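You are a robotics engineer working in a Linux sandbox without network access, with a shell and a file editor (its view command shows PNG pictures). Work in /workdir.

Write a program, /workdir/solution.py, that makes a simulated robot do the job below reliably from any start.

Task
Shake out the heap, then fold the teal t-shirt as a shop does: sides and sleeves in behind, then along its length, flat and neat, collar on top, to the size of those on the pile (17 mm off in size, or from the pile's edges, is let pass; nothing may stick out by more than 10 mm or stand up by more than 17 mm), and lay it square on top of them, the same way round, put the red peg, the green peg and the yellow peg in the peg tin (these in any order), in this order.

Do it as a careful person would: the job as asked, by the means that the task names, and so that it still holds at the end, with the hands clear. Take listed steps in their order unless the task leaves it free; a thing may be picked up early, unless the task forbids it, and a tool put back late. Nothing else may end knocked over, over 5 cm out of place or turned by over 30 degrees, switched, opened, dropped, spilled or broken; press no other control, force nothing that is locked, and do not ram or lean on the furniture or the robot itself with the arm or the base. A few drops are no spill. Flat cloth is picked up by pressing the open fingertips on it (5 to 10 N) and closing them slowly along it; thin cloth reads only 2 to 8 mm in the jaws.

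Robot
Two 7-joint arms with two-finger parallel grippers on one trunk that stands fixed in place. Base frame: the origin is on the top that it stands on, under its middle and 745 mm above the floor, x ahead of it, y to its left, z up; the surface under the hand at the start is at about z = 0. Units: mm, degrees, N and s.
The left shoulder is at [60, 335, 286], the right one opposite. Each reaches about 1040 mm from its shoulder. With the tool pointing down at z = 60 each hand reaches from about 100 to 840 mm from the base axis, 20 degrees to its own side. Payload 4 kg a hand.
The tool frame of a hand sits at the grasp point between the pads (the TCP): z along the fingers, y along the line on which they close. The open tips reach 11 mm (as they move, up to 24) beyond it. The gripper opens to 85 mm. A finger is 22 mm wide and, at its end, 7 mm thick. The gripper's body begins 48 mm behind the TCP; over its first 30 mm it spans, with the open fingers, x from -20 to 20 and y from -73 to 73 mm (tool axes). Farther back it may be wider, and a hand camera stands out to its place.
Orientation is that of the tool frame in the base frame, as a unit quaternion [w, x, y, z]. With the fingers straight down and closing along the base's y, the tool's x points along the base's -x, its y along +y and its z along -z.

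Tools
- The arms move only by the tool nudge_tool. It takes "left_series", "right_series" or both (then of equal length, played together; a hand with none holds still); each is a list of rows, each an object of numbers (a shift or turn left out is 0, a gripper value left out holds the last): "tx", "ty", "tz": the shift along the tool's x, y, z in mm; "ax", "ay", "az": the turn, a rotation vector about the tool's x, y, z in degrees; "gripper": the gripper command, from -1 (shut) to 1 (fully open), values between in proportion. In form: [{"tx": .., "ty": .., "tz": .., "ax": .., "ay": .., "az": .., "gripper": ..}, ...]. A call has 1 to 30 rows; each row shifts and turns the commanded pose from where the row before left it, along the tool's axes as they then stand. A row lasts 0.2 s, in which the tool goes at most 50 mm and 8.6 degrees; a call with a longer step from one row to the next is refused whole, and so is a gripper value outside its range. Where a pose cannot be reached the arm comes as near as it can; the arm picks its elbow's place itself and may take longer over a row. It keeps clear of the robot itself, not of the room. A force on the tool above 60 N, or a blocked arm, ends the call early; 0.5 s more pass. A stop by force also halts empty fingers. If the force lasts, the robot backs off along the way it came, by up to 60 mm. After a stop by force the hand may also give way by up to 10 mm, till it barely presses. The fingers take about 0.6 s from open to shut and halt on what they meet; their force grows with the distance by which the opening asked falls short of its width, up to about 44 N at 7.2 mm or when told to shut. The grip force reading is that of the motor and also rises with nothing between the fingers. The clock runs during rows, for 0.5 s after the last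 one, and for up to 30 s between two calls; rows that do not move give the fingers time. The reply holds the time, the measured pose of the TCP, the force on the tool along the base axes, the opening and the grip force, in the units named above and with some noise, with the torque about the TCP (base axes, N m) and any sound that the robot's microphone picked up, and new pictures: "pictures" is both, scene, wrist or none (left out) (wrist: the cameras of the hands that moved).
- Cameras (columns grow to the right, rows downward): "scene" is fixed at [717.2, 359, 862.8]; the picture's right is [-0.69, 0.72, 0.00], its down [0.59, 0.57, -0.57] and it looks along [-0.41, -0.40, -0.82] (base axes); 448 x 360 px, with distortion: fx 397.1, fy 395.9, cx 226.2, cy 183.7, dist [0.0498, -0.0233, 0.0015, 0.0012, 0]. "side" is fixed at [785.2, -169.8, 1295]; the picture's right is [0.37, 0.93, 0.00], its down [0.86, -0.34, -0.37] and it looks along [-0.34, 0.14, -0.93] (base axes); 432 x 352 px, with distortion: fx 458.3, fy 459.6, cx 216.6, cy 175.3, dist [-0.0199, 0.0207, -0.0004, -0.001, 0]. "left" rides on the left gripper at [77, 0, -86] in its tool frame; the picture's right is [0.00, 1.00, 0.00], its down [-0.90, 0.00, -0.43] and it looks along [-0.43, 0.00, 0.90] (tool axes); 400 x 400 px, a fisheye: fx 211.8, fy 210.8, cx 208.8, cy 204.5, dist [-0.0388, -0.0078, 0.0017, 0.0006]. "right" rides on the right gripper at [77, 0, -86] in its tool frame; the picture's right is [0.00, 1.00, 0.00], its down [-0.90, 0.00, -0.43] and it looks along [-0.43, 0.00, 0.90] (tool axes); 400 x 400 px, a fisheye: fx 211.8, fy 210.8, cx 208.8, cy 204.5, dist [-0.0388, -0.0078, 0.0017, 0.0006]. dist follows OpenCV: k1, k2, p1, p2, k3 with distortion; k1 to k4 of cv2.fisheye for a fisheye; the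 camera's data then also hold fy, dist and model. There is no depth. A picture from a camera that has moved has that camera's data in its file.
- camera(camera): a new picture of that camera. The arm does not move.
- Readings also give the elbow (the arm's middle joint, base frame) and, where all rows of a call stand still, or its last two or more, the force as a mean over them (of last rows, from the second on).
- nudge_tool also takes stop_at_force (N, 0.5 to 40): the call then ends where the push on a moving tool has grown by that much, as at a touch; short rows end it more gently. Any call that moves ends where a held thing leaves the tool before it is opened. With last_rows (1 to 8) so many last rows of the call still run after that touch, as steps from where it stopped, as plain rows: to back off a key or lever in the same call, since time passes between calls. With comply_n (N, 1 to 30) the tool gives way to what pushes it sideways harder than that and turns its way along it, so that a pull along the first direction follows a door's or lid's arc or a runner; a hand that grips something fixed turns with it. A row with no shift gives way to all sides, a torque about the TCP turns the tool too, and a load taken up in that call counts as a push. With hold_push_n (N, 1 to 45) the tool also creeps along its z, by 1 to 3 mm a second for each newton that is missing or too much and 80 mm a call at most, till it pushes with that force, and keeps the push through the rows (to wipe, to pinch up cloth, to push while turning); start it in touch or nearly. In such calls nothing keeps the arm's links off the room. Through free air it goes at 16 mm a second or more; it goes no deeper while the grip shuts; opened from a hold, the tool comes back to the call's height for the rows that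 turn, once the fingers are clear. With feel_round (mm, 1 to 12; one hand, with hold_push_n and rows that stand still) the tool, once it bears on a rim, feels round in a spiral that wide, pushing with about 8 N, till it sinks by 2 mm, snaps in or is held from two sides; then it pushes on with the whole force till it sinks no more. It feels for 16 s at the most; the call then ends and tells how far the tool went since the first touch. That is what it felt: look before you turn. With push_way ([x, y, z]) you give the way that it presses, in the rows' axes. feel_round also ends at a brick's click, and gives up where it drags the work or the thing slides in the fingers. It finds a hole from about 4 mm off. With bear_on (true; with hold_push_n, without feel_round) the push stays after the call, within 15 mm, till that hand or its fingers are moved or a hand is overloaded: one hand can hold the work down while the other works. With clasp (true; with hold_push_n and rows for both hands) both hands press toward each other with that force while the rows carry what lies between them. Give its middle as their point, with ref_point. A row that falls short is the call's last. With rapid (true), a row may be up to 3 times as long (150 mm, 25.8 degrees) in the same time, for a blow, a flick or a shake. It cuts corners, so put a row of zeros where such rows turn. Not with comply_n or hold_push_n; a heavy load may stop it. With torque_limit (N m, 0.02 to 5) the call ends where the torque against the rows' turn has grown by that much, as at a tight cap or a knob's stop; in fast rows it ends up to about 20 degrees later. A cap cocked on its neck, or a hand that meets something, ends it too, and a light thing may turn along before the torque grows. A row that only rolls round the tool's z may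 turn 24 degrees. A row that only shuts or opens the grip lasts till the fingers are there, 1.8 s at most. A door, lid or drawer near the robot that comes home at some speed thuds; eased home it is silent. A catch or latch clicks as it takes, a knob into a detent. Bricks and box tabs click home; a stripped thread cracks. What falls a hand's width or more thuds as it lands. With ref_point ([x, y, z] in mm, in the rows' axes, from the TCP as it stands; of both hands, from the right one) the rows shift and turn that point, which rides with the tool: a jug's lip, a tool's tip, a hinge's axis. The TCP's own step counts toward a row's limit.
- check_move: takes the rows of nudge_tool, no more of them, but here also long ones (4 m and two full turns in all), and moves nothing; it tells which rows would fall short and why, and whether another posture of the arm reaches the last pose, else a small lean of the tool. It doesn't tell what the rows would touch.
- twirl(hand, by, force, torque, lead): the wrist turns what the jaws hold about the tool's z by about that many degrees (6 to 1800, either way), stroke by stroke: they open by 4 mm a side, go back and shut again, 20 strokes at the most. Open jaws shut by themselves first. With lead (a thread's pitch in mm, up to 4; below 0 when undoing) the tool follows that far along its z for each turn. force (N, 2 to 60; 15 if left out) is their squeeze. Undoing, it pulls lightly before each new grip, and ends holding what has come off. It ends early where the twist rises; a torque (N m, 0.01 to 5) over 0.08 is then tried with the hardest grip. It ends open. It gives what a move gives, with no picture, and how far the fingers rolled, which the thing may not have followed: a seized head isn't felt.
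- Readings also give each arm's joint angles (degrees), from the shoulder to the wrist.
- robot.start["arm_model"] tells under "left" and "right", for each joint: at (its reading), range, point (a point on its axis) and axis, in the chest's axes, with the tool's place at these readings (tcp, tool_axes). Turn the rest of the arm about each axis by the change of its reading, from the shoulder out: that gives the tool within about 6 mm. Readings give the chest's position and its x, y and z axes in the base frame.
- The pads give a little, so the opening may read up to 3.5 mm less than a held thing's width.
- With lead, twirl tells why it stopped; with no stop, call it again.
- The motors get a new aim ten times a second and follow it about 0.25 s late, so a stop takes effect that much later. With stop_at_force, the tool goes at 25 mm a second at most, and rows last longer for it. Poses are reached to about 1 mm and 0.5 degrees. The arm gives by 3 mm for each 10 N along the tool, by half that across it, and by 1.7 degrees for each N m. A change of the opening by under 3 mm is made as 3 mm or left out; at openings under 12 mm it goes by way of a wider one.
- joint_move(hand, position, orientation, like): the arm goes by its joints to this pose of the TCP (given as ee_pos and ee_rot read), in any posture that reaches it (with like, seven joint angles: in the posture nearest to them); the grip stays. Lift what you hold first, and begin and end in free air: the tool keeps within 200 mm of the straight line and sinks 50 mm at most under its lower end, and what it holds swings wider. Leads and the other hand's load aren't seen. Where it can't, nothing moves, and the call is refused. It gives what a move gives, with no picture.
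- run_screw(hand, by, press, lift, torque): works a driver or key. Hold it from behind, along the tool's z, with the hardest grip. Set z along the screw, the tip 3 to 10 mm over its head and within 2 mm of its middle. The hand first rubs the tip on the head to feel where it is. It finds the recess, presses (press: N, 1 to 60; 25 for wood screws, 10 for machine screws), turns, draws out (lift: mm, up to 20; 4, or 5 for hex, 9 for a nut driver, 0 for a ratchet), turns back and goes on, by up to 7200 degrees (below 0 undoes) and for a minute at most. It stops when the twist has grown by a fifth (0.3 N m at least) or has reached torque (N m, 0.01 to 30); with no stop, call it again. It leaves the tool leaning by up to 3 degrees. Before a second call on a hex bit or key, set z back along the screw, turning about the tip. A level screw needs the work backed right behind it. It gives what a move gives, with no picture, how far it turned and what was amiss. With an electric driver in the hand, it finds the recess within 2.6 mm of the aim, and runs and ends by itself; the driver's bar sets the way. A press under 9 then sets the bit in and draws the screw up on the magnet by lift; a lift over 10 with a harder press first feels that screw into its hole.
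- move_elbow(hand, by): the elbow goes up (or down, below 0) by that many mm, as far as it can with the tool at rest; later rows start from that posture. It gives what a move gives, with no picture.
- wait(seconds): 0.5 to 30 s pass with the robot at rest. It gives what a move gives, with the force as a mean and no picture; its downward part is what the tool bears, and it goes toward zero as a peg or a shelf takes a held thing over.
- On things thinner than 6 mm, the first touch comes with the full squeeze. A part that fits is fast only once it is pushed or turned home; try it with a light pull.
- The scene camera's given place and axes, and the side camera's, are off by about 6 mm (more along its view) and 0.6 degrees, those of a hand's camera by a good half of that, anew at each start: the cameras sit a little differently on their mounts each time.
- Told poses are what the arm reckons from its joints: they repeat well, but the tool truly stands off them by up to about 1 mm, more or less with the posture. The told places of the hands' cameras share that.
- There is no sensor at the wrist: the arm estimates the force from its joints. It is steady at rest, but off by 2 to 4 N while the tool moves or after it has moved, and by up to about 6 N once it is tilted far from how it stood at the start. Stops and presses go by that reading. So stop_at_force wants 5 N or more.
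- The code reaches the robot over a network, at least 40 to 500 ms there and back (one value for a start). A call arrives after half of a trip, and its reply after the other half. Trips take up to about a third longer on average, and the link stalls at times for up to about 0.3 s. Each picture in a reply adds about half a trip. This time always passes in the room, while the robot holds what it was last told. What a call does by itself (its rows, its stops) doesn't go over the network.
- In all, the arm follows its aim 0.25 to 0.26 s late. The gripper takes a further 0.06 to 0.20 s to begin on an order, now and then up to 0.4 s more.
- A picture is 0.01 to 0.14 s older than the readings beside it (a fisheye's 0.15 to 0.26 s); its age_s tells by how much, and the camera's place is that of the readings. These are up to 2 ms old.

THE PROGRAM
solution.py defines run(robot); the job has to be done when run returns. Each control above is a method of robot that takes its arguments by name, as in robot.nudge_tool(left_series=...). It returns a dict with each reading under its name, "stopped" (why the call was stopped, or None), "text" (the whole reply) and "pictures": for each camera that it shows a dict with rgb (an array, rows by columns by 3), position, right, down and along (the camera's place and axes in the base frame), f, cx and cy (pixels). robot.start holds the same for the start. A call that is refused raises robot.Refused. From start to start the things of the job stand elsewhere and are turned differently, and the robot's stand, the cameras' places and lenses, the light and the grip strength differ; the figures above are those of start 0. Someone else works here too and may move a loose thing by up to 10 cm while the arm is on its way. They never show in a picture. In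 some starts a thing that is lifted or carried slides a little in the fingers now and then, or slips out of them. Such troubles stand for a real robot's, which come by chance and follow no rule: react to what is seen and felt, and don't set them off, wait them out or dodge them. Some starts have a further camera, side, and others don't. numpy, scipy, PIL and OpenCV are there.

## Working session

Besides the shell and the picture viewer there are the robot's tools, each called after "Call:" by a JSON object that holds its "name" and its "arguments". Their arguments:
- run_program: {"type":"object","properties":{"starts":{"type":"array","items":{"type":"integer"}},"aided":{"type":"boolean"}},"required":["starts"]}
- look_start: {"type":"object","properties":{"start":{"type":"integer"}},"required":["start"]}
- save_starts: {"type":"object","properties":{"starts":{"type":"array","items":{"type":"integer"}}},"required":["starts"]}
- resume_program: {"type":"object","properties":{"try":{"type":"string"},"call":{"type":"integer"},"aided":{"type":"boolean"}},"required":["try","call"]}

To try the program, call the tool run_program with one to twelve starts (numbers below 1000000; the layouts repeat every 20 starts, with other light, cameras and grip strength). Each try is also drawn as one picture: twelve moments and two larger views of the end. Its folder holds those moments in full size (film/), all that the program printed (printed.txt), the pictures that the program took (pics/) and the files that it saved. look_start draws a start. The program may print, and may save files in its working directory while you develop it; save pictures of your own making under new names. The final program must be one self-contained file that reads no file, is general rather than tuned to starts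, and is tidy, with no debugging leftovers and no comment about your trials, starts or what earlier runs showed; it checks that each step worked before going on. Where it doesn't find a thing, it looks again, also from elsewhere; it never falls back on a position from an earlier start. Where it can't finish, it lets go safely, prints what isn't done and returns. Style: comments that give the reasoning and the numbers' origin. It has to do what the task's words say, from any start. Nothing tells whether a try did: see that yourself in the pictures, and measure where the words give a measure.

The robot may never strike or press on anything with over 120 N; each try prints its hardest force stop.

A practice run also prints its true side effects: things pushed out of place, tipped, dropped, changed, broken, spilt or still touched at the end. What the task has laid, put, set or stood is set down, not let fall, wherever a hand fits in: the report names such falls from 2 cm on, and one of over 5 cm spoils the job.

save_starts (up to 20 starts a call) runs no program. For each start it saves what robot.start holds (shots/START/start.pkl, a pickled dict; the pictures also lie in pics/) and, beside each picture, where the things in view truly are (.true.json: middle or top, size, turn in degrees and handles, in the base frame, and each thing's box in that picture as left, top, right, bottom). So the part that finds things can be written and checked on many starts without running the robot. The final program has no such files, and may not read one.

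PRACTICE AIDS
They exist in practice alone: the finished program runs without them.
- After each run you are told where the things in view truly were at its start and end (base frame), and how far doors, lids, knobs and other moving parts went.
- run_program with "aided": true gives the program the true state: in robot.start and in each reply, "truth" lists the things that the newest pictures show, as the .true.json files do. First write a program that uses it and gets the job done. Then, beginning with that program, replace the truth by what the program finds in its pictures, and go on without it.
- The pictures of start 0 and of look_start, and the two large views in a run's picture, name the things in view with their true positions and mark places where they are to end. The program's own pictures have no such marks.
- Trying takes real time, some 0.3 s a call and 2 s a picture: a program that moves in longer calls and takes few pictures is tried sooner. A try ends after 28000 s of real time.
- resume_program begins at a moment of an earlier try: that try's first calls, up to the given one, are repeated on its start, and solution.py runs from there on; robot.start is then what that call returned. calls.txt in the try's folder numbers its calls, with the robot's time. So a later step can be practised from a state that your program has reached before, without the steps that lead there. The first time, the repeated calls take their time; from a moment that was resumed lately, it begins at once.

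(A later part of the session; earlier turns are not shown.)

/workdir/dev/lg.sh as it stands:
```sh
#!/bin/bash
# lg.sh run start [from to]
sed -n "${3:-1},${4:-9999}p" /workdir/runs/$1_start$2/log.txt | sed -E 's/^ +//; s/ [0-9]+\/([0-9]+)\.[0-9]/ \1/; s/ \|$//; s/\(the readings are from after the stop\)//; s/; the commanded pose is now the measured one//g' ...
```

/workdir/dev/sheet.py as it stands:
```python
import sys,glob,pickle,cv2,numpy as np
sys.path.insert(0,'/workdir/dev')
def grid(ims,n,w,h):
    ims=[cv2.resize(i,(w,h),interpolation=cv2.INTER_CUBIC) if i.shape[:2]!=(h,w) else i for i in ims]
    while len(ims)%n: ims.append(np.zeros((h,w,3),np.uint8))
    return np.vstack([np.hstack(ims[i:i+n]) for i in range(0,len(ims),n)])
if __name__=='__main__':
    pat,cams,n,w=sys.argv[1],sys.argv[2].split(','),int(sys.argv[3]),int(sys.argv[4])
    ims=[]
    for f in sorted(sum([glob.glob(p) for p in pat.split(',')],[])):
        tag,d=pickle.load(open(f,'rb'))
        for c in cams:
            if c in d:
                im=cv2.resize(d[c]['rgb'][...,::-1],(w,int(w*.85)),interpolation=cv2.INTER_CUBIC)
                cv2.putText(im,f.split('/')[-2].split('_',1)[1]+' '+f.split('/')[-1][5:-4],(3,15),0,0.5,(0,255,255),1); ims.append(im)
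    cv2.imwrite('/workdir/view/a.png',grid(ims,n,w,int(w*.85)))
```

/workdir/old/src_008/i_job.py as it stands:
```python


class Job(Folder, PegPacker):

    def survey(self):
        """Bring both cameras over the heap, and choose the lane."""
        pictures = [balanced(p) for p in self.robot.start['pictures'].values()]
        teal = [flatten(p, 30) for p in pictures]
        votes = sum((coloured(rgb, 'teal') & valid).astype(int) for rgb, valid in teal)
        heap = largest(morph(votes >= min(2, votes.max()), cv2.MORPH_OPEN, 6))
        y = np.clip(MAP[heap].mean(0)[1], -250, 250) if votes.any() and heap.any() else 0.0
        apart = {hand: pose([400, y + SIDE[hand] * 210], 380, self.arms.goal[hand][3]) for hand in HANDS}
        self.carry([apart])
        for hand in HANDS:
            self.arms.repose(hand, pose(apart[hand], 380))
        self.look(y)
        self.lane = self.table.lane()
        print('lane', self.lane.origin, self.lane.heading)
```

```bash
cd /workdir && cat src/g_fold.py src/i_job.py
```

```text
# ------------------------------------------------------------------ folding

PILE_TOP = 51.0      # two folded shirts on their board
THICK = 21.0         # each of them
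RIM = 2.0            # of their outline lies in shade and is not seen as pink
NARROWER = 14.0      # the side folds' lines, than the pile: each fold bulges, and the collar's end spreads
LONGER = 22.0        # cloth that the fold across the length takes up
DRAG = 13.0          # the laid shirt springs back by this when it is let go
STATIONS = np.array([30, 90, 150, 210, 270, 330, 375])       # where the strip's width is measured

# What the task lets pass (mm).
TOLERANCE = {'size': 17, 'edges': 17, 'sticks out': 10, 'stands up': 17}


def pink(pictures, top):
    """The pile's top shirt, at the height where it is widest."""
    mask = agreed([flatten(p, top - 16) for p in pictures], lambda rgb: coloured(rgb, 'pink'))
    return ndimage.binary_fill_holes(largest(morph(mask, cv2.MORPH_OPEN, 3)))


class Folder(Opener):
    """Folds the open shirt and lays it on the pile."""

    def again(self, step, *arguments):
        """A pinch that missed has spoilt nothing: look, and try once more."""
        for _ in range(2):
            try:
                return step(*arguments)
            except Missed as missed:
                print('Trying again:', missed)
                self.release()
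                self.look(z=8)
        return step(*arguments)

    def views_round(self, xy):
        """Four views, each from above one quarter of the pile. Each sees the edges
        next to it nearly end on, and together they tell heights."""
        self.park('left')
        return [self.view_from_above(xy + offset, 230) for offset in ((65, 60), (-45, 60), (-45, -60), (65, -60))]

    def find_pile(self):
        """Measure the pile's top shirt: its frame (u from the collar to the fold), size and height."""
        for y in (-200, -400, 200):
            self.look(y)
            mask = pink(self.pictures, PILE_TOP)
            if mask.sum() * CELL ** 2 > 20000:
                pictures = self.views_round(MAP[mask].mean(0))
                mask = pink(pictures, PILE_TOP)
            if mask.sum() * CELL ** 2 > 25000:
                break
        else:
            raise Trouble('the pile was not found')
        # This height carries the camera's own error, which then drops out of the sizes.
        self.top = np.percentile(relief(pictures, mask, PILE_TOP - THICK), 96)
        mask = pink(pictures, self.top)
        self.pile, length, width = package(mask)
        self.length, self.width = length + 2 * RIM, width + 2 * RIM
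        self.edges = [side + RIM for side in sides(mask, self.pile, self.length, self.width)]

    def turn_over(self, grips, across, radii, ends):
        """Poses that carry the pinched edge over its fold.

        across is the way from the edge to the fold and on, radii the cloth
        between each hand and the fold, ends how far each hand travels. The edge
        ends 13 mm up, on the layers beneath it.
        """
        path = []
        for angle in np.arange(22.5, 181, 22.5):
            c, s = way(angle)
            share = (1 - c) / 2
            poses = {}
            for hand, p in grips.items():
                # Under the circle round the fold, so that the cloth never pulls.
                rise = min(0.9 * radii[hand] * s, 0.8 * radii[hand] * (1 - abs(c)) + 30 * s)
                poses[hand] = tip_pose(hand, tip_of(p)[:2] + across * ends[hand] * share, rise + 13 * share ** 0.5,
                                       p[3], p[4:] - across * angle / 18)
            path.append(poses)
        return path

    def side_spots(self, frame, side):
        """Ways to take a side, best first: by the hem and on the sleeve, where they
        lie farthest out. Turned a little, the hand by the hem can lean to reach farther."""
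        out = way(frame.heading + 90 * side)

        def best(places):
            options = []
            for u, extra in places:
                edge = self.shirt.edge(frame.at(u, 0), out)
                for bite in (9, 15, 21):
                    spot = Spot(frame.at(u, side * (edge - bite)), bearing(out))
                    options.append((20 * self.table.cramped(spot.xy, spot.outward, 40) + bite + extra - 0.3 * edge, spot))
            return min(options, key=lambda option: option[0])[1]

        far = best([(u, 0.15 * abs(u - 340)) for u in range(280, 371, 10)])
        near = best([(22, 0), (34, 6), (50, 20)])
        options = []
        for freedom, order in itertools.product((0, 45), (HANDS, HANDS[::-1])):
            spots = dict(zip(order, (Spot(near.xy, near.outward, freedom=freedom), far)))
            options.append((pinch_poses(spots)[0] + freedom + 10 * (order[0] == HANDS[side < 0]), spots))
        return [spots for _, spots in sorted(options, key=lambda option: option[0])]

    def fold_side(self, frame, side, line):
        """Fold one side over; line(u) is how far from the middle the fold is to lie."""
        out = way(frame.heading + 90 * side)

        def path(grips):
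            radii, ends = {}, {}
            for hand, spot in spots.items():
                # The cloth is free from where the inner finger stood; the fold's bend takes 8 mm of it.
                u, v = frame.local(spot.xy)
                radii[hand] = side * v - spot.opening / 2 - line(u)
                ends[hand] = side * frame.local(tip_of(grips[hand]))[1] - (line(u) - radii[hand] + 8)
            return self.turn_over(grips, -out, radii, ends)

        for spots in self.side_spots(frame, side):
            poses = pinch_poses(spots)[1]
            legs = together([{hand: shifted(p, dz=130) for hand, p in poses.items()}, poses] + path(poses))
            if self.arms.reaches({hand: leg + list(wiped(hand, leg[-1], -40 * out)) for hand, leg in legs.items()}):
                break
        else:
            raise Trouble('a side of the shirt is out of reach')
        self.carry(path(self.pinch(spots)), step=30)
        self.check_grip()
        self.release(opening=30, wipe=-40 * out)

    def strip_edges(self, frame, side):
        return np.array([self.shirt.edge(frame.at(u, 0), way(frame.heading + 90 * side)) for u in STATIONS])

    def fold_sides(self, frame):
        """The second fold makes up for where the first one came to lie."""
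        half = (self.width - NARROWER) / 2
        self.again(self.fold_side, frame, -1, lambda u: half)
        self.look(z=6)
        done = np.poly1d(np.polyfit(STATIONS, self.strip_edges(frame, -1), 1))
        self.again(self.fold_side, frame, 1, lambda u: half + np.clip(half + 2 - done(u), -12, 12))
        self.look(z=8)
        widths = self.strip_edges(frame, 1) + self.strip_edges(frame, -1) - self.width
        self.demand({'size': max(widths.max(), -widths[3:].mean() - 10)})

    def end_spots(self, frame, opening, bite, floor, freedom=0):
        """The two corners at the far end of the strip or the folded shirt, 70 mm to either
        side: on the shoulders beside the collar, and on the flaps that lie underneath."""
        out = way(frame.heading)
        spots = {}
        for hand in HANDS:
            start = frame.at(0, SIDE[hand] * 71)
            spots[hand] = Spot(start + (self.shirt.edge(start, out) - bite) * out, frame.heading, opening, freedom, floor)
        return spots

    def fold_length(self, heading):
        """Bring the shoulders over the hem, which turns the chest up."""
        frame, length, _ = package(self.shirt.mask, heading)
        out = way(frame.heading)
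        spots = self.end_spots(frame, 46, 14, 1.5)
        grips = self.pinch(spots)
        line = length / 2 - self.length - LONGER
        radii, ends = {}, {}
        for hand, spot in spots.items():
            radii[hand] = frame.local(spot.xy)[0] - spot.opening / 2 - line
            ends[hand] = frame.local(tip_of(grips[hand]))[0] - (line - radii[hand])
        # The hands come no nearer to the trunk than x = 240: first draw the strip away as far as that takes.
        pull = max(0, 240 - min(tip_of(grips[hand])[0] - ends[hand] * out[0] for hand in HANDS))
        drawn = {hand: tip_pose(hand, tip_of(p)[:2] + pull * out, 8, p[3], p[4:]) for hand, p in grips.items()}
        self.carry([drawn] + self.turn_over(drawn, -out, radii, ends), step=30)
        self.check_grip()
        self.release(opening=30, wipe=-45 * out)

    def transfer(self, heading, floor):
        """Take the folded shirt by its fold, peel it up, and lay it on the pile collar first."""
        frame, length, _ = package(self.shirt.mask, heading)
        # The outer finger stands 12 mm beyond the fold, so that all layers come.
        grips = self.pinch(self.end_spots(frame, 56, 16, floor + 3, 30), self.pile.heading - frame.heading)
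        half = np.linalg.norm(tip_of(grips['left']) - tip_of(grips['right'])) / 2
        held, aside = np.mean([frame.local(tip_of(p)) for p in grips.values()], axis=0)
        hang = length - 36

        def over(place, u, z):
            return {hand: tip_pose(hand, place.at(u, aside + SIDE[hand] * half), z,
                                   grips[hand][3] + place.heading - frame.heading,
                                   -SIDE[hand] * 6 * way(place.heading + 90)) for hand in HANDS}

        # The collar comes down 20 mm beyond its place and is dragged there, which keeps the layers taut.
        first, last = -self.length / 2 - 20, held + DRAG
        clear = hang + PILE_TOP + 50
        self.carry([over(frame, held - 25, floor + 50), over(frame, held - 0.7 * hang, floor + hang + 10),
                    over(frame, held - 0.7 * hang, clear), over(self.pile, first, clear)], step=35)
        self.check_grip()
        self.carry([over(self.pile, first, clear - 35), over(self.pile, first + 70, clear - 80),
                    over(self.pile, last - 30, PILE_TOP + 40), over(self.pile, last, PILE_TOP + 14)], step=25)
        self.check_grip()
        self.release(opening=40, wipe=40 * way(self.pile.heading))

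    def inspect(self):
        """Measure the shirt on the pile by each of the task's terms (mm)."""
        pictures = self.views_round(self.pile.origin)
        # Against the white board, the middle of a blurred edge lies at a higher level than against wood.
        shirt = self.shirt = Shirt(pictures, self.top + 12, 0.07)
        if shirt.area < 0.6 * self.length * self.width or not shirt.chest_up:
            raise Trouble('the shirt does not lie on the pile with its chest up')
        beyond = abs(self.pile.local(MAP[pink(pictures, self.top)])) - [self.length / 2, self.width / 2]
        if (beyond > 5).any(1).sum() > 40:
            raise Trouble('the pile has moved')
        frame, length, width = package(shirt.mask, self.pile.heading)
        edges = sides(shirt.mask, self.pile, self.length, self.width)
        heights = relief(pictures, shirt.mask, self.top)
        return {'size': max(abs(length - self.length), abs(width - self.width)),
                'edges': max(abs(own - below).max() for own, below in zip(edges, self.edges)),
                'sticks out': max(side.max() - np.median(side) for side in sides(shirt.mask, frame, length, width)),
                'stands up': np.percentile(heights, 99.5) - min(np.median(heights), self.top + THICK)}

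    def amiss(self, faults):
        return [name for name, fault in faults.items() if fault > self.strictness * TOLERANCE[name]]

    def demand(self, faults):
        if self.amiss(faults) and not self.last_attempt:
            raise Trouble('the fold is amiss in its %s' % ', '.join(self.amiss(faults)))

    def fold_and_lay(self):
        frame = self.open_shirt()
        self.fold_sides(frame)
        self.again(self.fold_length, frame.heading)
        # The pile may have been moved meanwhile.
        self.find_pile()
        self.look(z=15)
        if not self.shirt.chest_up:
            raise Trouble('the fold has not turned the chest up')
        # Seen aslant from over the lane, the folded shirt's thickness adds 8 mm to its length.
        self.demand({'size': abs(package(self.shirt.mask, frame.heading)[1] - 8 - self.length)})
        self.again(self.transfer, frame.heading, 0)
        faults = self.inspect()
        for _ in range(2):
            if self.amiss(faults) != ['edges']:
                break
            self.transfer(self.pile.heading, PILE_TOP)
            faults = self.inspect()
        if self.amiss(faults):
            raise Trouble('the shirt on the pile is amiss: %s' % ', '.join(
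                '%s %.0f mm' % (name, faults[name]) for name in self.amiss(faults)))

    def stack_shirt(self):
        """A fold that comes out badly is shaken out and made anew. The first
        attempts keep a margin to the task's limits, for the error of measuring."""
        self.find_pile()
        for self.strictness in (0.8, 0.87, 0.94, 1.0, 1.0):
            try:
                return self.fold_and_lay()
            except Trouble as trouble:
                print('Trying again:', trouble)
                self.abandon()
        self.last_attempt = True
        self.fold_and_lay()


# ------------------------------------------------------------------ the job

class Job(Folder, PegPacker):

    def __init__(self, robot):
        super().__init__(robot)
        self.strictness = 1.0
        self.last_attempt = False

    def survey(self):
        """Calibrate the hand cameras, map the table and choose the lane."""
        # The hands start with their cameras towards the robot; they swing round where they have room.
        apart = {hand: pose([400, SIDE[hand] * 210], 380, self.arms.goal[hand][3]) for hand in HANDS}
        self.arms.travel(apart)
        for hand in HANDS:
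            self.arms.repose(hand, pose(apart[hand], 380))
        self.calibrate()
        for y in (-150, 150):
            self.look(y)
        self.lane = self.table.lane()

    def do_shirt(self):
        self.survey()
        try:
            self.stack_shirt()
        finally:
            self.abandon()

    def clear_hands(self):
        self.arms.travel(HOME)


def run(robot):
    job = Job(robot)
    for name, step in (('folding and stacking the shirt', job.do_shirt), ('putting the pegs in the tin', job.pack_pegs),
                       ('drawing the hands back', job.clear_hands)):
        try:
            step()
        except (Trouble, robot.Refused) as trouble:
            print('Not done: %s, because %s' % (name, trouble))
```

```bash
cd /workdir && cat src/h_pegs.py; cat dev/harness.py dev/e8.py dev/e7.py dev/build.sh
```

```text
# --------------------------------------------------------------------- pegs

PEG_LENGTH = 90.0
TIN = (125.0, 90.0)      # outside; its walls are 3 mm thick
TIN_FLOOR, TIN_RIM = 13.0, 44.0
CARRY = 60.0             # height of the fingertips with a peg: just over the rim, so that a slip falls little


def peg_cells(picture, name, z):
    """Cells of a peg's colour, and the cells of which that can be told: in view, and
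    away from the shirts and the tray, whose edges can look alike."""
    rgb, valid = flatten(picture, z)
    large = morph(coloured(rgb, 'teal') | coloured(rgb, 'pink') | coloured(rgb, 'orange'), cv2.MORPH_OPEN, 10)
    valid &= ~morph(large & valid, cv2.MORPH_DILATE, 12)
    return coloured(rgb, name) & valid, valid


def find_peg(picture, name, z=14.0):
    """The peg's frame, or None: the best place for a bar of its colour with none
    of that colour round it, which tells it from the red carpet too."""
    mask, valid = peg_cells(picture, name, z)
    offsets = np.stack(np.meshgrid(*[np.arange(-70, 71, CELL)] * 2, indexing='ij'), -1)
    options = []
    for heading in np.arange(0, 180, 7.5):
        u, v = abs(np.moveaxis(turned(offsets, -heading), -1, 0))
        bar, flanks, ends = ((part / part.sum()).astype(np.float32) for part in (
            (u < 40) & (v < 4.5), (u < 40) & (abs(v - 16) < 3), (abs(u - 61) < 6) & (v < 6)))
        score = (cv2.filter2D(mask.astype(np.float32), -1, bar)
                 - cv2.filter2D((mask | ~valid).astype(np.float32), -1, 1.3 * flanks + 0.4 * ends))
        options.append((score.max(), heading, MAP.reshape(-1, 2)[score.argmax()]))
    score, heading, middle = max(options, key=lambda option: option[0])
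    if score < 0.35:
        return None
    u, v = Frame(middle, heading).local(MAP[mask]).T
    own = (abs(u) < 56) & (abs(v) < 11)
    slope, offset = np.polyfit(u[own], v[own], 1)
    along = (u[own].min() + u[own].max()) / 2 if np.ptp(u[own]) < PEG_LENGTH + 10 else 0.0
    return Frame(Frame(middle, heading).at(along, offset + slope * along), heading + np.degrees(np.arctan(slope)))


def find_tin(picture, slack):
    """The tin's frame, u along it, or None. Seen aslant, its side adds to its
    outline, for which slack (mm) allows."""
    rgb, valid = flatten(picture, TIN_RIM)
    blue = morph(coloured(rgb, 'blue') & valid, cv2.MORPH_OPEN, 2)
    labels, count = ndimage.label(morph(blue, cv2.MORPH_CLOSE, 14))
    for label in range(1, count + 1):
        box = cv2.boxPoints(cv2.minAreaRect(MAP[labels == label].astype(np.float32)))
        long, short = sorted((box[1] - box[0], box[2] - box[1]), key=np.linalg.norm, reverse=True)
        excess = np.linalg.norm([long, short], axis=1) + CELL - TIN
        if (excess > -12).all() and (excess < slack).all():
            return Frame(box.mean(0), wrap(bearing(long), 180))
    return None


class PegPacker(Hands):
    """Puts the pegs in the tin with the right hand, on whose side they lie."""

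    def search(self, find, near=None):
        """Look where a thing was last seen, then all over the table; what is
        found from high up is looked at again from 240 mm straight above it."""
        if near is not None:
            found = find(self.view_from_above(near, 155))
            if found and np.linalg.norm(found.origin - near) < 40:
                return found
        for xy in ((580, -380), (580, -60), (330, -480), (330, -120), (470, 200)):
            found = find(self.view_from_above(np.array(xy, float), 320))
            if found:
                found = find(self.view_from_above(found.origin, 155))
            if found:
                return found
        return None

    def locate_tin(self):
        self.tin = self.search(lambda picture: find_tin(picture, 40), self.tin and self.tin.origin)
        if self.tin is None:
            raise Trouble('the peg tin was not found')

    def in_tin(self, peg):
        """Both ends within the walls; a peg that leans on the rim has one beyond them."""
        ends = self.tin.local(peg.at(np.array([-1, 1]) * (PEG_LENGTH / 2 - 3), 0))
        return (abs(ends) < np.array(TIN) / 2 - 2).all()

    def pegs_outside(self):
        self.locate_tin()
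        self.pegs = {name: find_peg(self.picture, name, TIN_FLOOR + 8) for name in PEGS}
        self.packed = {name: peg for name, peg in self.pegs.items() if peg and self.in_tin(peg)}
        return [name for name in PEGS if name not in self.packed]

    def pack_pegs(self):
        self.tin = None
        self.park('left')
        for attempt in range(12):
            outside = self.pegs_outside()
            if not outside:
                return
            name = outside[attempt % len(outside)]
            try:
                self.pick_peg(name)
                self.put_peg(name)
            except Trouble as trouble:
                print('Trying again:', trouble)
                self.set_down()
        raise Trouble('not in the tin: the %s peg' % ', the '.join(self.pegs_outside()))

    def has_peg(self):
        """A peg is 15 mm thick, and the pads give by up to 3.5 mm."""
        return 6 < self.arms.opening('right') < 20

    def pick_peg(self, name):
        arms = self.arms
        peg = self.search(lambda picture: find_peg(picture, name), self.pegs[name] and self.pegs[name].origin)
        if peg is None:
            raise Trouble('the %s peg was not found' % name)
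        heading = wrap(peg.heading, 180, middle=self.tin.heading)
        # 30 mm leaves 7 mm a side for the camera's error, and fits between a peg and its neighbours.
        p = Spot(peg.origin, heading + 90, 30, floor=0).poses('right', facing=heading)[0][1]
        arms.move({'right': [(shifted(p, dz=CARRY + 20), 30), shifted(p, dz=30)]})
        p = arms.touch_down('right', p[2] - 1)
        beside = self.beside_board(peg, tip_of(p)[2])
        if beside is not None:
            # One finger stands on the board and the peg lies below it: draw the peg away first.
            p = shifted(p, dz=1.2)
            arms.move({'right': [p, (shifted(p, *(14 * beside)), 22, 5)]})
            p = arms.touch_down('right', tip_reach(22) - 1)
        p = shifted(p, dz=2.5)
        arms.move({'right': [p, (p, 0), (p, 0, 2)]})
        if self.has_peg():
            arms.move({'right': [shifted(p, dz=CARRY - tip_of(p)[2])]}, step=20)
        if not self.has_peg():
            raise Trouble('the %s peg is not in the fingers' % name)

    def beside_board(self, peg, floor):
        """If the fingers stopped on the 9 mm board though the peg has bare wood
        on one side: the way to that side."""
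        rgb, _ = flatten(self.picture, 5)
        wood = [sample(wooden(rgb), peg.at(np.arange(-10, 11, 4.0), side * 13)).mean() for side in (1, -1)]
        if floor > 5 and max(wood) > 0.7:
            return way(peg.heading + (90 if wood[0] > wood[1] else -90))
        return None

    def put_peg(self, name):
        arms = self.arms
        # With the camera over the tin: it may have been moved, and the peg may have slid.
        grip = arms.goal['right']
        lean = grip[4:] @ way(grip[3])
        heading = wrap(self.tin.heading, 180, middle=grip[3])
        p = tip_pose('right', self.tin.origin - 77 * way(heading), CARRY, heading, lean * way(heading))
        arms.move({'right': [p]}, step=30, pictures='wrist')
        picture = self.photo('right')
        tin = find_tin(picture, 14)
        if tin is None or not self.has_peg():
            raise Trouble('the tin has moved, or the peg has slipped')
        self.tin = tin
        u, v = Frame(tip_of(p)[:2], heading).local(MAP[peg_cells(picture, name, CARRY + 6)[0]]).T
        end = u[(abs(v) < 10) & (u < 75)]
        slid = np.clip(end.max() - PEG_LENGTH / 2, -20, 20) if len(end) else 0.0
        # The walls leave 18 mm to either side of the middle for a peg and the opening fingers.
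        taken = [tin.local(peg.origin)[1] for peg in self.packed.values()]
        slot = max((18, -18, 0), key=lambda v: min([abs(v - other) for other in taken], default=0))
        heading = wrap(tin.heading, 180, middle=heading)
        p = tip_pose('right', tin.at(0, slot) - slid * way(heading), CARRY, heading, lean * way(heading))
        arms.move({'right': [p, shifted(p, dz=TIN_RIM + 6 - CARRY)]}, step=30)
        p = arms.touch_down('right', p[2] - CARRY + TIN_FLOOR + 1)
        self.let_peg_go(p)

    def let_peg_go(self, p):
        p = shifted(p, dz=1.5)
        self.arms.insist({'right': [(p, 24), (p, 24, 2), (shifted(p, dz=70), 24, 3)]})

    def set_down(self):
        """After a mishap: a peg still held goes back on whatever is beneath it."""
        try:
            p = self.arms.touch_down('right', tip_reach(0)) if self.has_peg() else self.arms.goal['right']
            self.let_peg_go(p)
        except Trouble as trouble:
            print(trouble)

# ======== dev harness
import os, sys, time, pickle, traceback
def START(): return int(os.getcwd().split('start')[-1].split('_')[0])
V = {}
real_run = run
class Spy:
    def __init__(s, robot):
        s.r = robot; s.start = robot.start; s.Refused = robot.Refused; s.t0 = time.time(); s.n = 0; s.truth = {}; s.clock = 0
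        s.take(robot.start)
    def take(s, rep):
        for x in rep.get('truth', []) or []:
            if 'centre' in x: s.truth[x['name']] = x
    def __getattr__(s, name):
        f = getattr(s.r, name)
        def g(**kw):
            if s.clock > V.get('limit', 9999): raise SystemError('sim time limit')
            rep = f(**kw); s.n += 1; s.take(rep)
            if name == 'check_move' and 'short by' in rep['text']: print('   CHECK', rep['text'][:260].replace('\n', ' | '))
            if 'left_ee_pos' in rep and name != 'check_move':
                s.clock = rep['clock']
                n = max([len(v) for k, v in kw.items() if k.endswith('series')] + [0])
                fr = sys._getframe(1)
                while fr.f_code.co_name in ('move', 'carry', 'insist', 'travel', 'g'): fr = fr.f_back
                print(f"   #{s.n} {time.time()-s.t0:.0f}/{rep['clock']:.1f} {fr.f_code.co_name} n{n} " + ' '.join(
                    f"{h[0].upper()}{np.round(rep[h+'_ee_pos']).astype(int).tolist()} w{rep[h+'_gripper_width']} f{np.round(rep[h+'_wrist_force']).astype(int).tolist()} j{np.round(rep[h+'_joint angles'])[[2,5,6]].astype(int).tolist()} e{round(rep[h+'_elbow'][2])}".replace(', ', ',') for h in HANDS)
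                    + (' STOP ' + str(rep['stopped']) if rep['stopped'] else '')
                    + ''.join(' |' + l for l in rep['text'].split('\n') if not l.startswith(('clock', 'left_', 'right_', 'chest', 'left joints', 'right joints', 'truth')))[:300])
            return rep
        return g
SPY = None
_snaps = [0]
def keep(tag, pictures, quiet=False, **more):
    _snaps[0] += 1
    t = SPY.truth.get('teal t-shirt')
    print('SNAP', _snaps[0], tag, t and not quiet and str({k: (np.array(v).astype(int).tolist() if k != 'lies_open' else v) for k, v in t.items() if k in ('top_z', 'own_corners', 'corners', 'lies_open', 'neck')}).replace(', ', ','))
    pickle.dump(dict(tag=tag, pictures=list(pictures), truth=dict(SPY.truth), call=SPY.n, **more), open(f'snap_{_snaps[0]:03d}_{tag}.pkl', 'wb'))
_last = ['start']
def hook(cls, name, before=None, after=None):
    f = getattr(cls, name)
    def g(self, *a, **k):
        if before: before(self, *a, **k)
        r = f(self, *a, **k)
        if after: after(self, r, *a, **k)
        return r
    setattr(cls, name, g)
def _mark(name):
    def b(self, *a, **k): _last[0] = name.replace('_', ''); print('==', name)
    return b
for _n in ('tip_pass', 'hem_pass', 'shoulder_pass', 'abandon', 'fold_side', 'fold_length', 'transfer', 'fetch', 'lay_across'): hook(Job, _n, _mark(_n))
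def _looked(J, r, y=None, z=4.0):
    tag = _last[0] if y is None or J.lane is None else 'side'
    keep(tag, J.pictures, quiet=tag == 'side', yc=J.lane.at(LENGTH / 2, 0)[1] if y is None else y, lane=J.lane and (J.lane.origin, J.lane.heading), z=z, done=True)
hook(Job, 'look', after=_looked)
def _round(J, r, xy): J.round = r
hook(Job, 'views_round', after=_round)
def _pile(J, r):
    k = SPY.truth.get('folded pink t-shirt'); F = k and Frame(k['centre'][:2], k['yaw'] - 90)
    print('PILE', J.pile.origin, round(J.pile.heading, 1), round(J.length, 1), round(J.width, 1), J.top, k and ('err', F.local(J.pile.origin), round(wrap(J.pile.heading - F.heading), 1)))
    keep('pink', J.round, quiet=True, F=(J.pile.origin, J.pile.heading), done=True)
hook(Job, 'find_pile', after=_pile)
_inspect = Job.inspect
def _ins(J):
    try: r = _inspect(J); print('INSPECT', {k: round(float(v), 1) for k, v in r.items()}); return r
    finally: keep('pile', J.round, F=(J.pile.origin, J.pile.heading), size=(J.length, J.width, J.top), edges=J.edges, done=True)
Job.inspect = _ins
hook(Job, 'survey', after=lambda J, r: print('LANE', J.lane.origin, J.lane.heading, 'errors', J.errors))
hook(Job, 'demand', before=lambda J, f: print('DEMAND', {k: round(float(v), 1) for k, v in f.items()}))
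hook(Job, 'strip_edges', after=lambda J, r, f, s: print('edges', s, r.round()))
hook(Shirt, 'hem', after=lambda S, r, e=None: print('hem', round(r[1]), round(r[2], 1), 'print', S.chest_up))
hook(Shirt, 'spread_out', after=lambda S, r, h: print('lie', r[0].origin, round(r[0].heading), {k: round(v) for k, v in r[1].items()}))
hook(Arms, 'untangle', before=lambda A: print('UNTANGLE'))
_package = package
def package(mask, heading=None):
    r = _package(mask, heading); print('package', r[0].origin, round(r[0].heading, 1), round(r[1], 1), round(r[2], 1)); return r
def harness(main):
    def run(robot):
        global SPY
        out = sys.stdout; sys.stdout = open('log.txt', 'w', buffering=1)
        np.set_printoptions(legacy='1.25', precision=1, suppress=True)
        SPY = Spy(robot); err = None
        try: main(SPY)
        except Exception: traceback.print_exc(file=sys.stdout); err = traceback.format_exc()[-200:]
        sys.stdout = out
        print('real', round(time.time() - SPY.t0), err or '')
    return run

def profile(J, F, z, tag, far=200):
    A = J.arms
    h = F.heading + 90
    p = pose(F.at(0, far), z + 43, h, -70 * way(h))
    up = pose(F.at(0, far + 60), 260, h, -25 * way(h))
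    try:
        J.park('right')
        A.move({'left': [shifted(A.goal['left'], dz=max(0, 200 - A.goal['left'][2])), (up, 85)]})
        if A.reaches({'left': [p]}):
            A.move({'left': [p, (p, 85, 2)]}, pictures='wrist')
            keep(tag, [A.read['pictures']['left']], F=(F.origin, F.heading))
            A.move({'left': [up]})
    except Trouble as t: print(t)
def main(robot):
    S = START(); V.update(dict(limit=620), **VARIANTS.get(S, {})); print(V)
    globals().update({k: v for k, v in V.items() if k.isupper()})
    J = Job(robot); J.survey(); J.find_pile(); J.strictness = 9
    for _ in range(2):
        try: J.fold_and_lay(); break
        except Trouble as t: print('FAILED', t); J.abandon()
    profile(J, J.pile, 85, 'profile')
    if V.get('then') == 'relay':
        J.inspect(); J.transfer(J.pile.heading, PILE_TOP); J.inspect()
    if V.get('then') == 'fetch':
        J.find_shirt(); print('tall', J.table.tall[J.shirt.mask].mean()); J.fetch(); J.look(); J.find_pile()
VARIANTS = {
 20: dict(NARROWER=14, then='relay'), 27: dict(NARROWER=20, then='fetch'), 28: dict(NARROWER=14), 32: dict(NARROWER=20, then='fetch'),
 30: dict(NARROWER=14, then='relay'), 31: dict(NARROWER=20), 33: dict(NARROWER=14, then='fetch'), 35: dict(NARROWER=20, then='relay'),
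 36: dict(NARROWER=14), 37: dict(NARROWER=20), 38: dict(NARROWER=14, then='fetch'), 39: dict(NARROWER=20, then='relay')}
run = harness(main)

def dry(J):
    A = J.arms; L = J.lane
    def chk(name, legs):
        r = SPY.r.check_move(**A.series(A.plan(legs, 400, 60))); print('DRY', name, r['text'][:250].replace('\n', ' | ') if 'short by' in r['text'] else 'ok')
    for side in (1, -1):
        out = way(L.heading + 90 * side)
        for freedom, order in itertools.product((0, 45), (HANDS, HANDS[::-1])):
            near, far = Spot(L.at(22 + 15, side * 149), bearing(out), freedom=freedom), Spot(L.at(355, side * 200), bearing(out))
            held = dict(zip(order, (near, far))); c, g = pinch_poses(held)
            R = dict(zip(order, (41, 92)))
            legs = together([{h: shifted(q, dz=130) for h, q in g.items()}, g] + J.turn_over(g, -out, R, {h: 2 * R[h] - 8 for h in R}))
            chk(f'side{side} near={order[0]} f{freedom} cost{c:.0f}', {h: l + list(wiped(h, l[-1], -40 * out)) for h, l in legs.items()})
def main(robot):
    J = Job(robot); J.survey(); J.find_pile(); J.look()
    try: dry(J)
    except Exception: traceback.print_exc(file=sys.stdout)
    # camera check: the pile by each hand from a standard pose
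    for h in HANDS:
        p = J.pictures[HANDS.index(h)]
    keep('cal', J.pictures, errors=J.errors, raw=[J.arms.read['pictures'].get(h) for h in HANDS])
    if START() % 2:
        # arms tangled on purpose
        y = J.lane.at(200, 0)[1]
        try:
            J.arms.move({'left': [pose([560, y + 60], 200, -90), pose([600, y - 70], 150, -90)], 'right': [pose([300, y - 60], 200, 90), pose([280, y + 90], 150, 90)]})
        except Trouble as t: print(t)
        J.arms.untangle(); J.look()
    J.pack_pegs(); J.clear_hands()
run = harness(main)
#!/bin/bash
cd /workdir; cat src/[a-z]_*.py dev/harness.py "$@" > solution.py; python3 -c "import solution"
```

```bash
cd /workdir && cat dev/fin.py dev/sm.sh dev/ctx.sh && ls runs/010_start37 && python3 dev/fin.py 010 20,27,28,37 open,foldside:-2,foldside:-1,foldlength,pile:0,profile 1800
```

```text
"""fin.py run starts tags width: close-ups. tag[:index]; ortho for top views, raw for profiles"""
import sys
sys.path[:0]=['/workdir/dev']
from lays import *
run,starts,tags=sys.argv[1],sys.argv[2].split(','),sys.argv[3].split(','); W=int(sys.argv[4]) if len(sys.argv)>4 else 380
def bright(im):
    m=coloured(im[...,::-1].copy(),'teal'); g=150/max(40,np.median(im[...,1][m])) if m.any() else 1
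    return np.clip(im*g,0,255).astype(np.uint8)
ims=[]
for s in starts:
    for tag in tags:
        tg,_,ix=tag.partition(':'); ix=int(ix or -1)
        fs=load(f'/workdir/runs/{run}_start{s}/snap*_{tg}.pkl')
        if tg=='open':
            al=load(f'/workdir/runs/{run}_start{s}/snap*.pkl'); fs=[a for a,b in zip(al,al[1:]) if 'foldside' in b and 'foldside' not in a]
        if len(fs)<=max(ix,-ix-1): ims.append(np.zeros((W,W,3),np.uint8)); continue
        f=fs[ix]; d=pickle.load(open(f,'rb')); t=d['truth'].get('teal t-shirt'); c=np.mean(t['corners'],0) if t else np.r_[d['F'][0],d.get('z',60)]
        if tg.startswith('profile'):
            p=d['pictures'][0]; F=Frame(*d['F']); U,Z=np.meshgrid(np.linspace(150,-150,W),np.linspace(210,-90,W)*0.5+20)
            uv=project(p,np.dstack([F.at(U,0*U+40),Z])).astype(np.float32); im=cv2.remap(p['rgb'][...,::-1],uv[...,0],uv[...,1],cv2.INTER_CUBIC)
            for z in (51,72,89): y=int(np.argmin(abs(Z[:,0]-z))); cv2.line(im,(0,y),(20,y),(0,255,255)); cv2.line(im,(W-20,y),(W,y),(0,255,255))
        else:
            R=255 if tg in('open','foldside','hempass','shoulderpass') else 160; z=68 if c[2]>40 else 10
            g=np.stack(np.meshgrid(np.linspace(-R,R,W)+c[0],np.linspace(-R,R,W)+c[1],indexing='ij'),-1)
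            ps=d['pictures'] if len(d['pictures'])<3 else d['pictures'][:1]+d['pictures'][3:]
            im=np.mean([flatten(p if d.get('done') else balanced(p),z,g)[0] for p in ps],0).astype(np.uint8)[...,::-1].copy()
            px=lambda p:(int((p[1]-c[1]+R)/2/R*W),int((p[0]-c[0]+R)/2/R*W))
            if c[2]>40:
                k=d['truth'].get('folded pink t-shirt'); F=Frame(k['centre'][:2],k['yaw']-90) if k else Frame(*d['F'])
                cv2.polylines(im,[np.array([px(p) for p in F.at(np.array([1,1,-1,-1])*114.5,np.array([1,-1,-1,1])*94.5)])],True,(255,255,255),1)
            if t:
                for q,col in zip(t['own_corners']+[t['neck']],[(0,0,255)]*2+[(255,0,0)]*2+[(255,255,255)]): cv2.circle(im,px(q),3,col,-1)
                for q in t['corners']: cv2.drawMarker(im,px(q),(0,255,255),0,7)
        im=bright(im); cv2.putText(im,f"{s} {tag} "+(f"top{t['top_z']:.0f}" if t else ''),(3,15),0,0.5,(0,0,0),2); ims.append(im)
n=len(tags)*max(1,1900//W//len(tags))
cv2.imwrite('/workdir/view/a.png',grid(ims,n,W,W))
#!/bin/bash
# sm.sh run starts...: compact story
r=$1; shift
for s in "$@"; do echo "--- $s"; grep -hE "^==|Trying|FAILED|INSPECT|DEMAND|UNTANGLE|STOP stopped.*(60|block|left the)|^tall|Not done|SNAP [0-9]+ pile" /workdir/runs/${r}_start$s/log.txt | sed -E "s/^== //; s/_pass//; s/SNAP ([0-9]+) pile .*'top_z': ([0-9]+).*/top\2/; s/^ +(#[0-9]+) [0-9\/.]+ ([a-z_]+) .*STOP (.{60}).*/\1 \2 \3/; s/'//g; s/Trying again: /! /" | tr '\n' ';' | fold -w 4000; echo; done
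#!/bin/bash
# ctx.sh run start pattern before after [nth]
n=$(grep -nE "$3" /workdir/runs/$1_start$2/log.txt | sed -n "${6:-1}p" | cut -d: -f1)
echo "--- $2"; W=${W:-400} /workdir/dev/lg.sh $1 $2 $((n-$4)) $((n+$5)) | grep -v "^SNAP" | sed -E 's/ hand out of reach, approached as far as the arm can//g; s/ \(1 is at the shoulder\)//g; s/ w85\.[0-9]//g'
calls.txt
film
film.png
log.txt
pics
printed.txt
snap_001_start.pkl
snap_002_start.pkl
snap_003_side.pkl
snap_004_pink.pkl
snap_005_start.pkl
snap_006_tippass.pkl
snap_007_tippass.pkl
snap_008_layacross.pkl
snap_009_hempass.pkl
snap_010_foldside.pkl
snap_011_abandon.pkl
snap_012_tippass.pkl
snap_013_tippass.pkl
snap_014_tippass.pkl
snap_015_tippass.pkl
snap_016_tippass.pkl
snap_017_tippass.pkl
snap_018_hempass.pkl
snap_019_shoulderpass.pkl
snap_020_foldside.pkl
snap_021_foldside.pkl
snap_022_side.pkl
snap_023_pink.pkl
snap_024_foldlength.pkl
snap_025_pile.pkl
snap_026_profile.pkl
solution.py
```

```bash
cd /workdir && python3 dev/fin.py 010 20,28,33,37,39 open,foldside:-2,foldside:-1,foldlength,pile:0,profile 315
```

```text
(no output)
```

View /workdir/view/a.png

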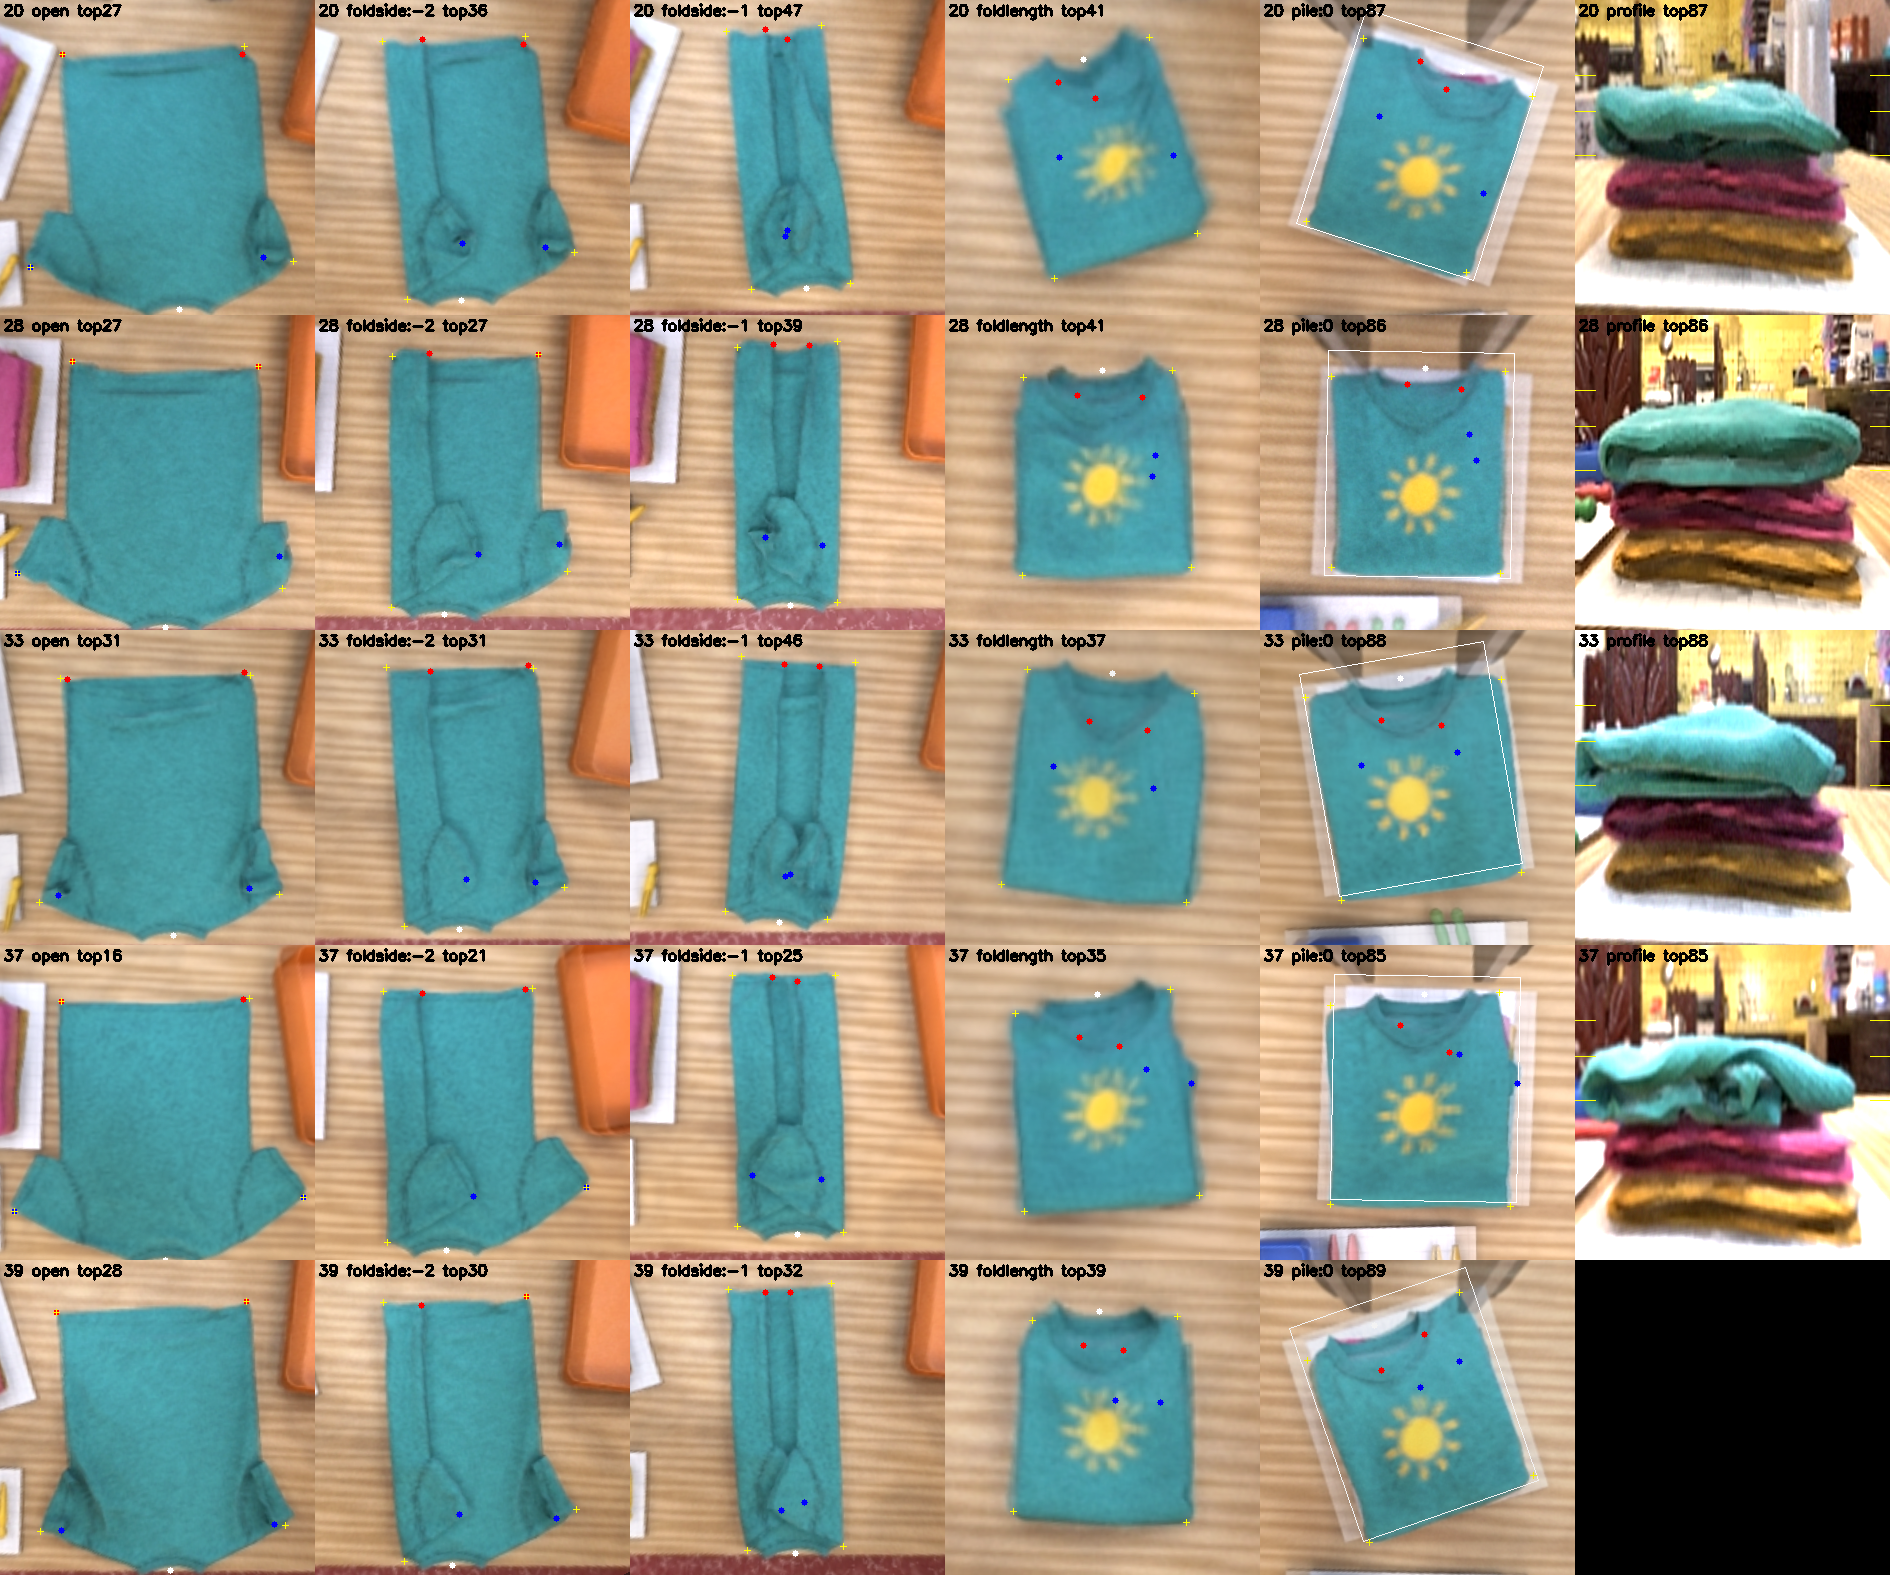

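```bash
cd /workdir && cat dev/lays.py; ls runs/*/snap*_shoulderpass.pkl | wc -l; ls runs/*/snap*_shoulderpass.pkl; ls runs/010*/snap*_hempass.pkl | wc -l
```

```text
import sys,glob,pickle
sys.path[:0]=['/workdir/dev','/workdir/src']
from sheet import grid
exec(''.join(open(f).read() for f in sorted(glob.glob('/workdir/src/[a-z]_*.py'))))
def load(p):
    fs=sum([glob.glob(q) for q in p.split(',')],[])
    return sorted(fs,key=lambda f:(f.split('/')[-2].split('_')[0],int(f.split('/')[-2].split('start')[1].split('_')[0]),f))
def tile(f,draw=True):
    d=pickle.load(open(f,'rb')); d['pictures']=[balanced(p) for p in d['pictures']]; sh=Shirt(d['pictures'])
    (a,va),(b,vb)=sh.views[0],sh.views[-1]
    w=np.clip((MAP[...,1]-d['yc'])/60+.5,0.001,.999)*va; w2=(1-w)*vb+1e-6
    im=((a*w[...,None]+b*w2[...,None])/(w+w2)[...,None]).astype(np.uint8)[...,::-1].copy()
    t=d['truth'].get('teal t-shirt')
    px=lambda p:(int((p[1]-MAP_Y[0])/CELL),int((p[0]-MAP_X[0])/CELL))
    if draw and t:
        for c,col in zip(t['own_corners']+[t['neck']],[(0,0,255)]*2+[(255,0,0)]*2+[(255,255,255)]): cv2.circle(im,px(c),3,col,-1)
    return d,sh,im,px
def crop(im,d,f,txt=''):
    j=px0=int((d['yc']+20-MAP_Y[0])/CELL); im=im[55:355,max(0,j-165):max(0,j-165)+330].copy()
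    cv2.putText(im,f.split('/')[-2].split('_start')[1]+' '+f.split('/')[-1][6:-4]+' '+txt,(3,15),0,0.5,(0,0,0),3)
    cv2.putText(im,f.split('/')[-2].split('_start')[1]+' '+f.split('/')[-1][6:-4]+' '+txt,(3,15),0,0.5,(0,255,255),1); return im
if __name__=='__main__':
    ims=[]
    for f in load(sys.argv[1]):
        d,sh,im,px=tile(f); ims.append(crop(im,d,f,str(d['truth'].get('teal t-shirt',{}).get('lies_open',''))))
    w=int(sys.argv[3]); cv2.imwrite('/workdir/view/a.png',grid(ims,int(sys.argv[2]),w,int(w*300/330)))
8
runs/008_start1/snap_009_shoulderpass.pkl
runs/008_start12/snap_013_shoulderpass.pkl
runs/008_start3/snap_009_shoulderpass.pkl
runs/008_start5/snap_009_shoulderpass.pkl
runs/008_start6/snap_009_shoulderpass.pkl
runs/008_start8/snap_008_shoulderpass.pkl
runs/010_start37/snap_019_shoulderpass.pkl
runs/010_start38/snap_008_shoulderpass.pkl
21
```

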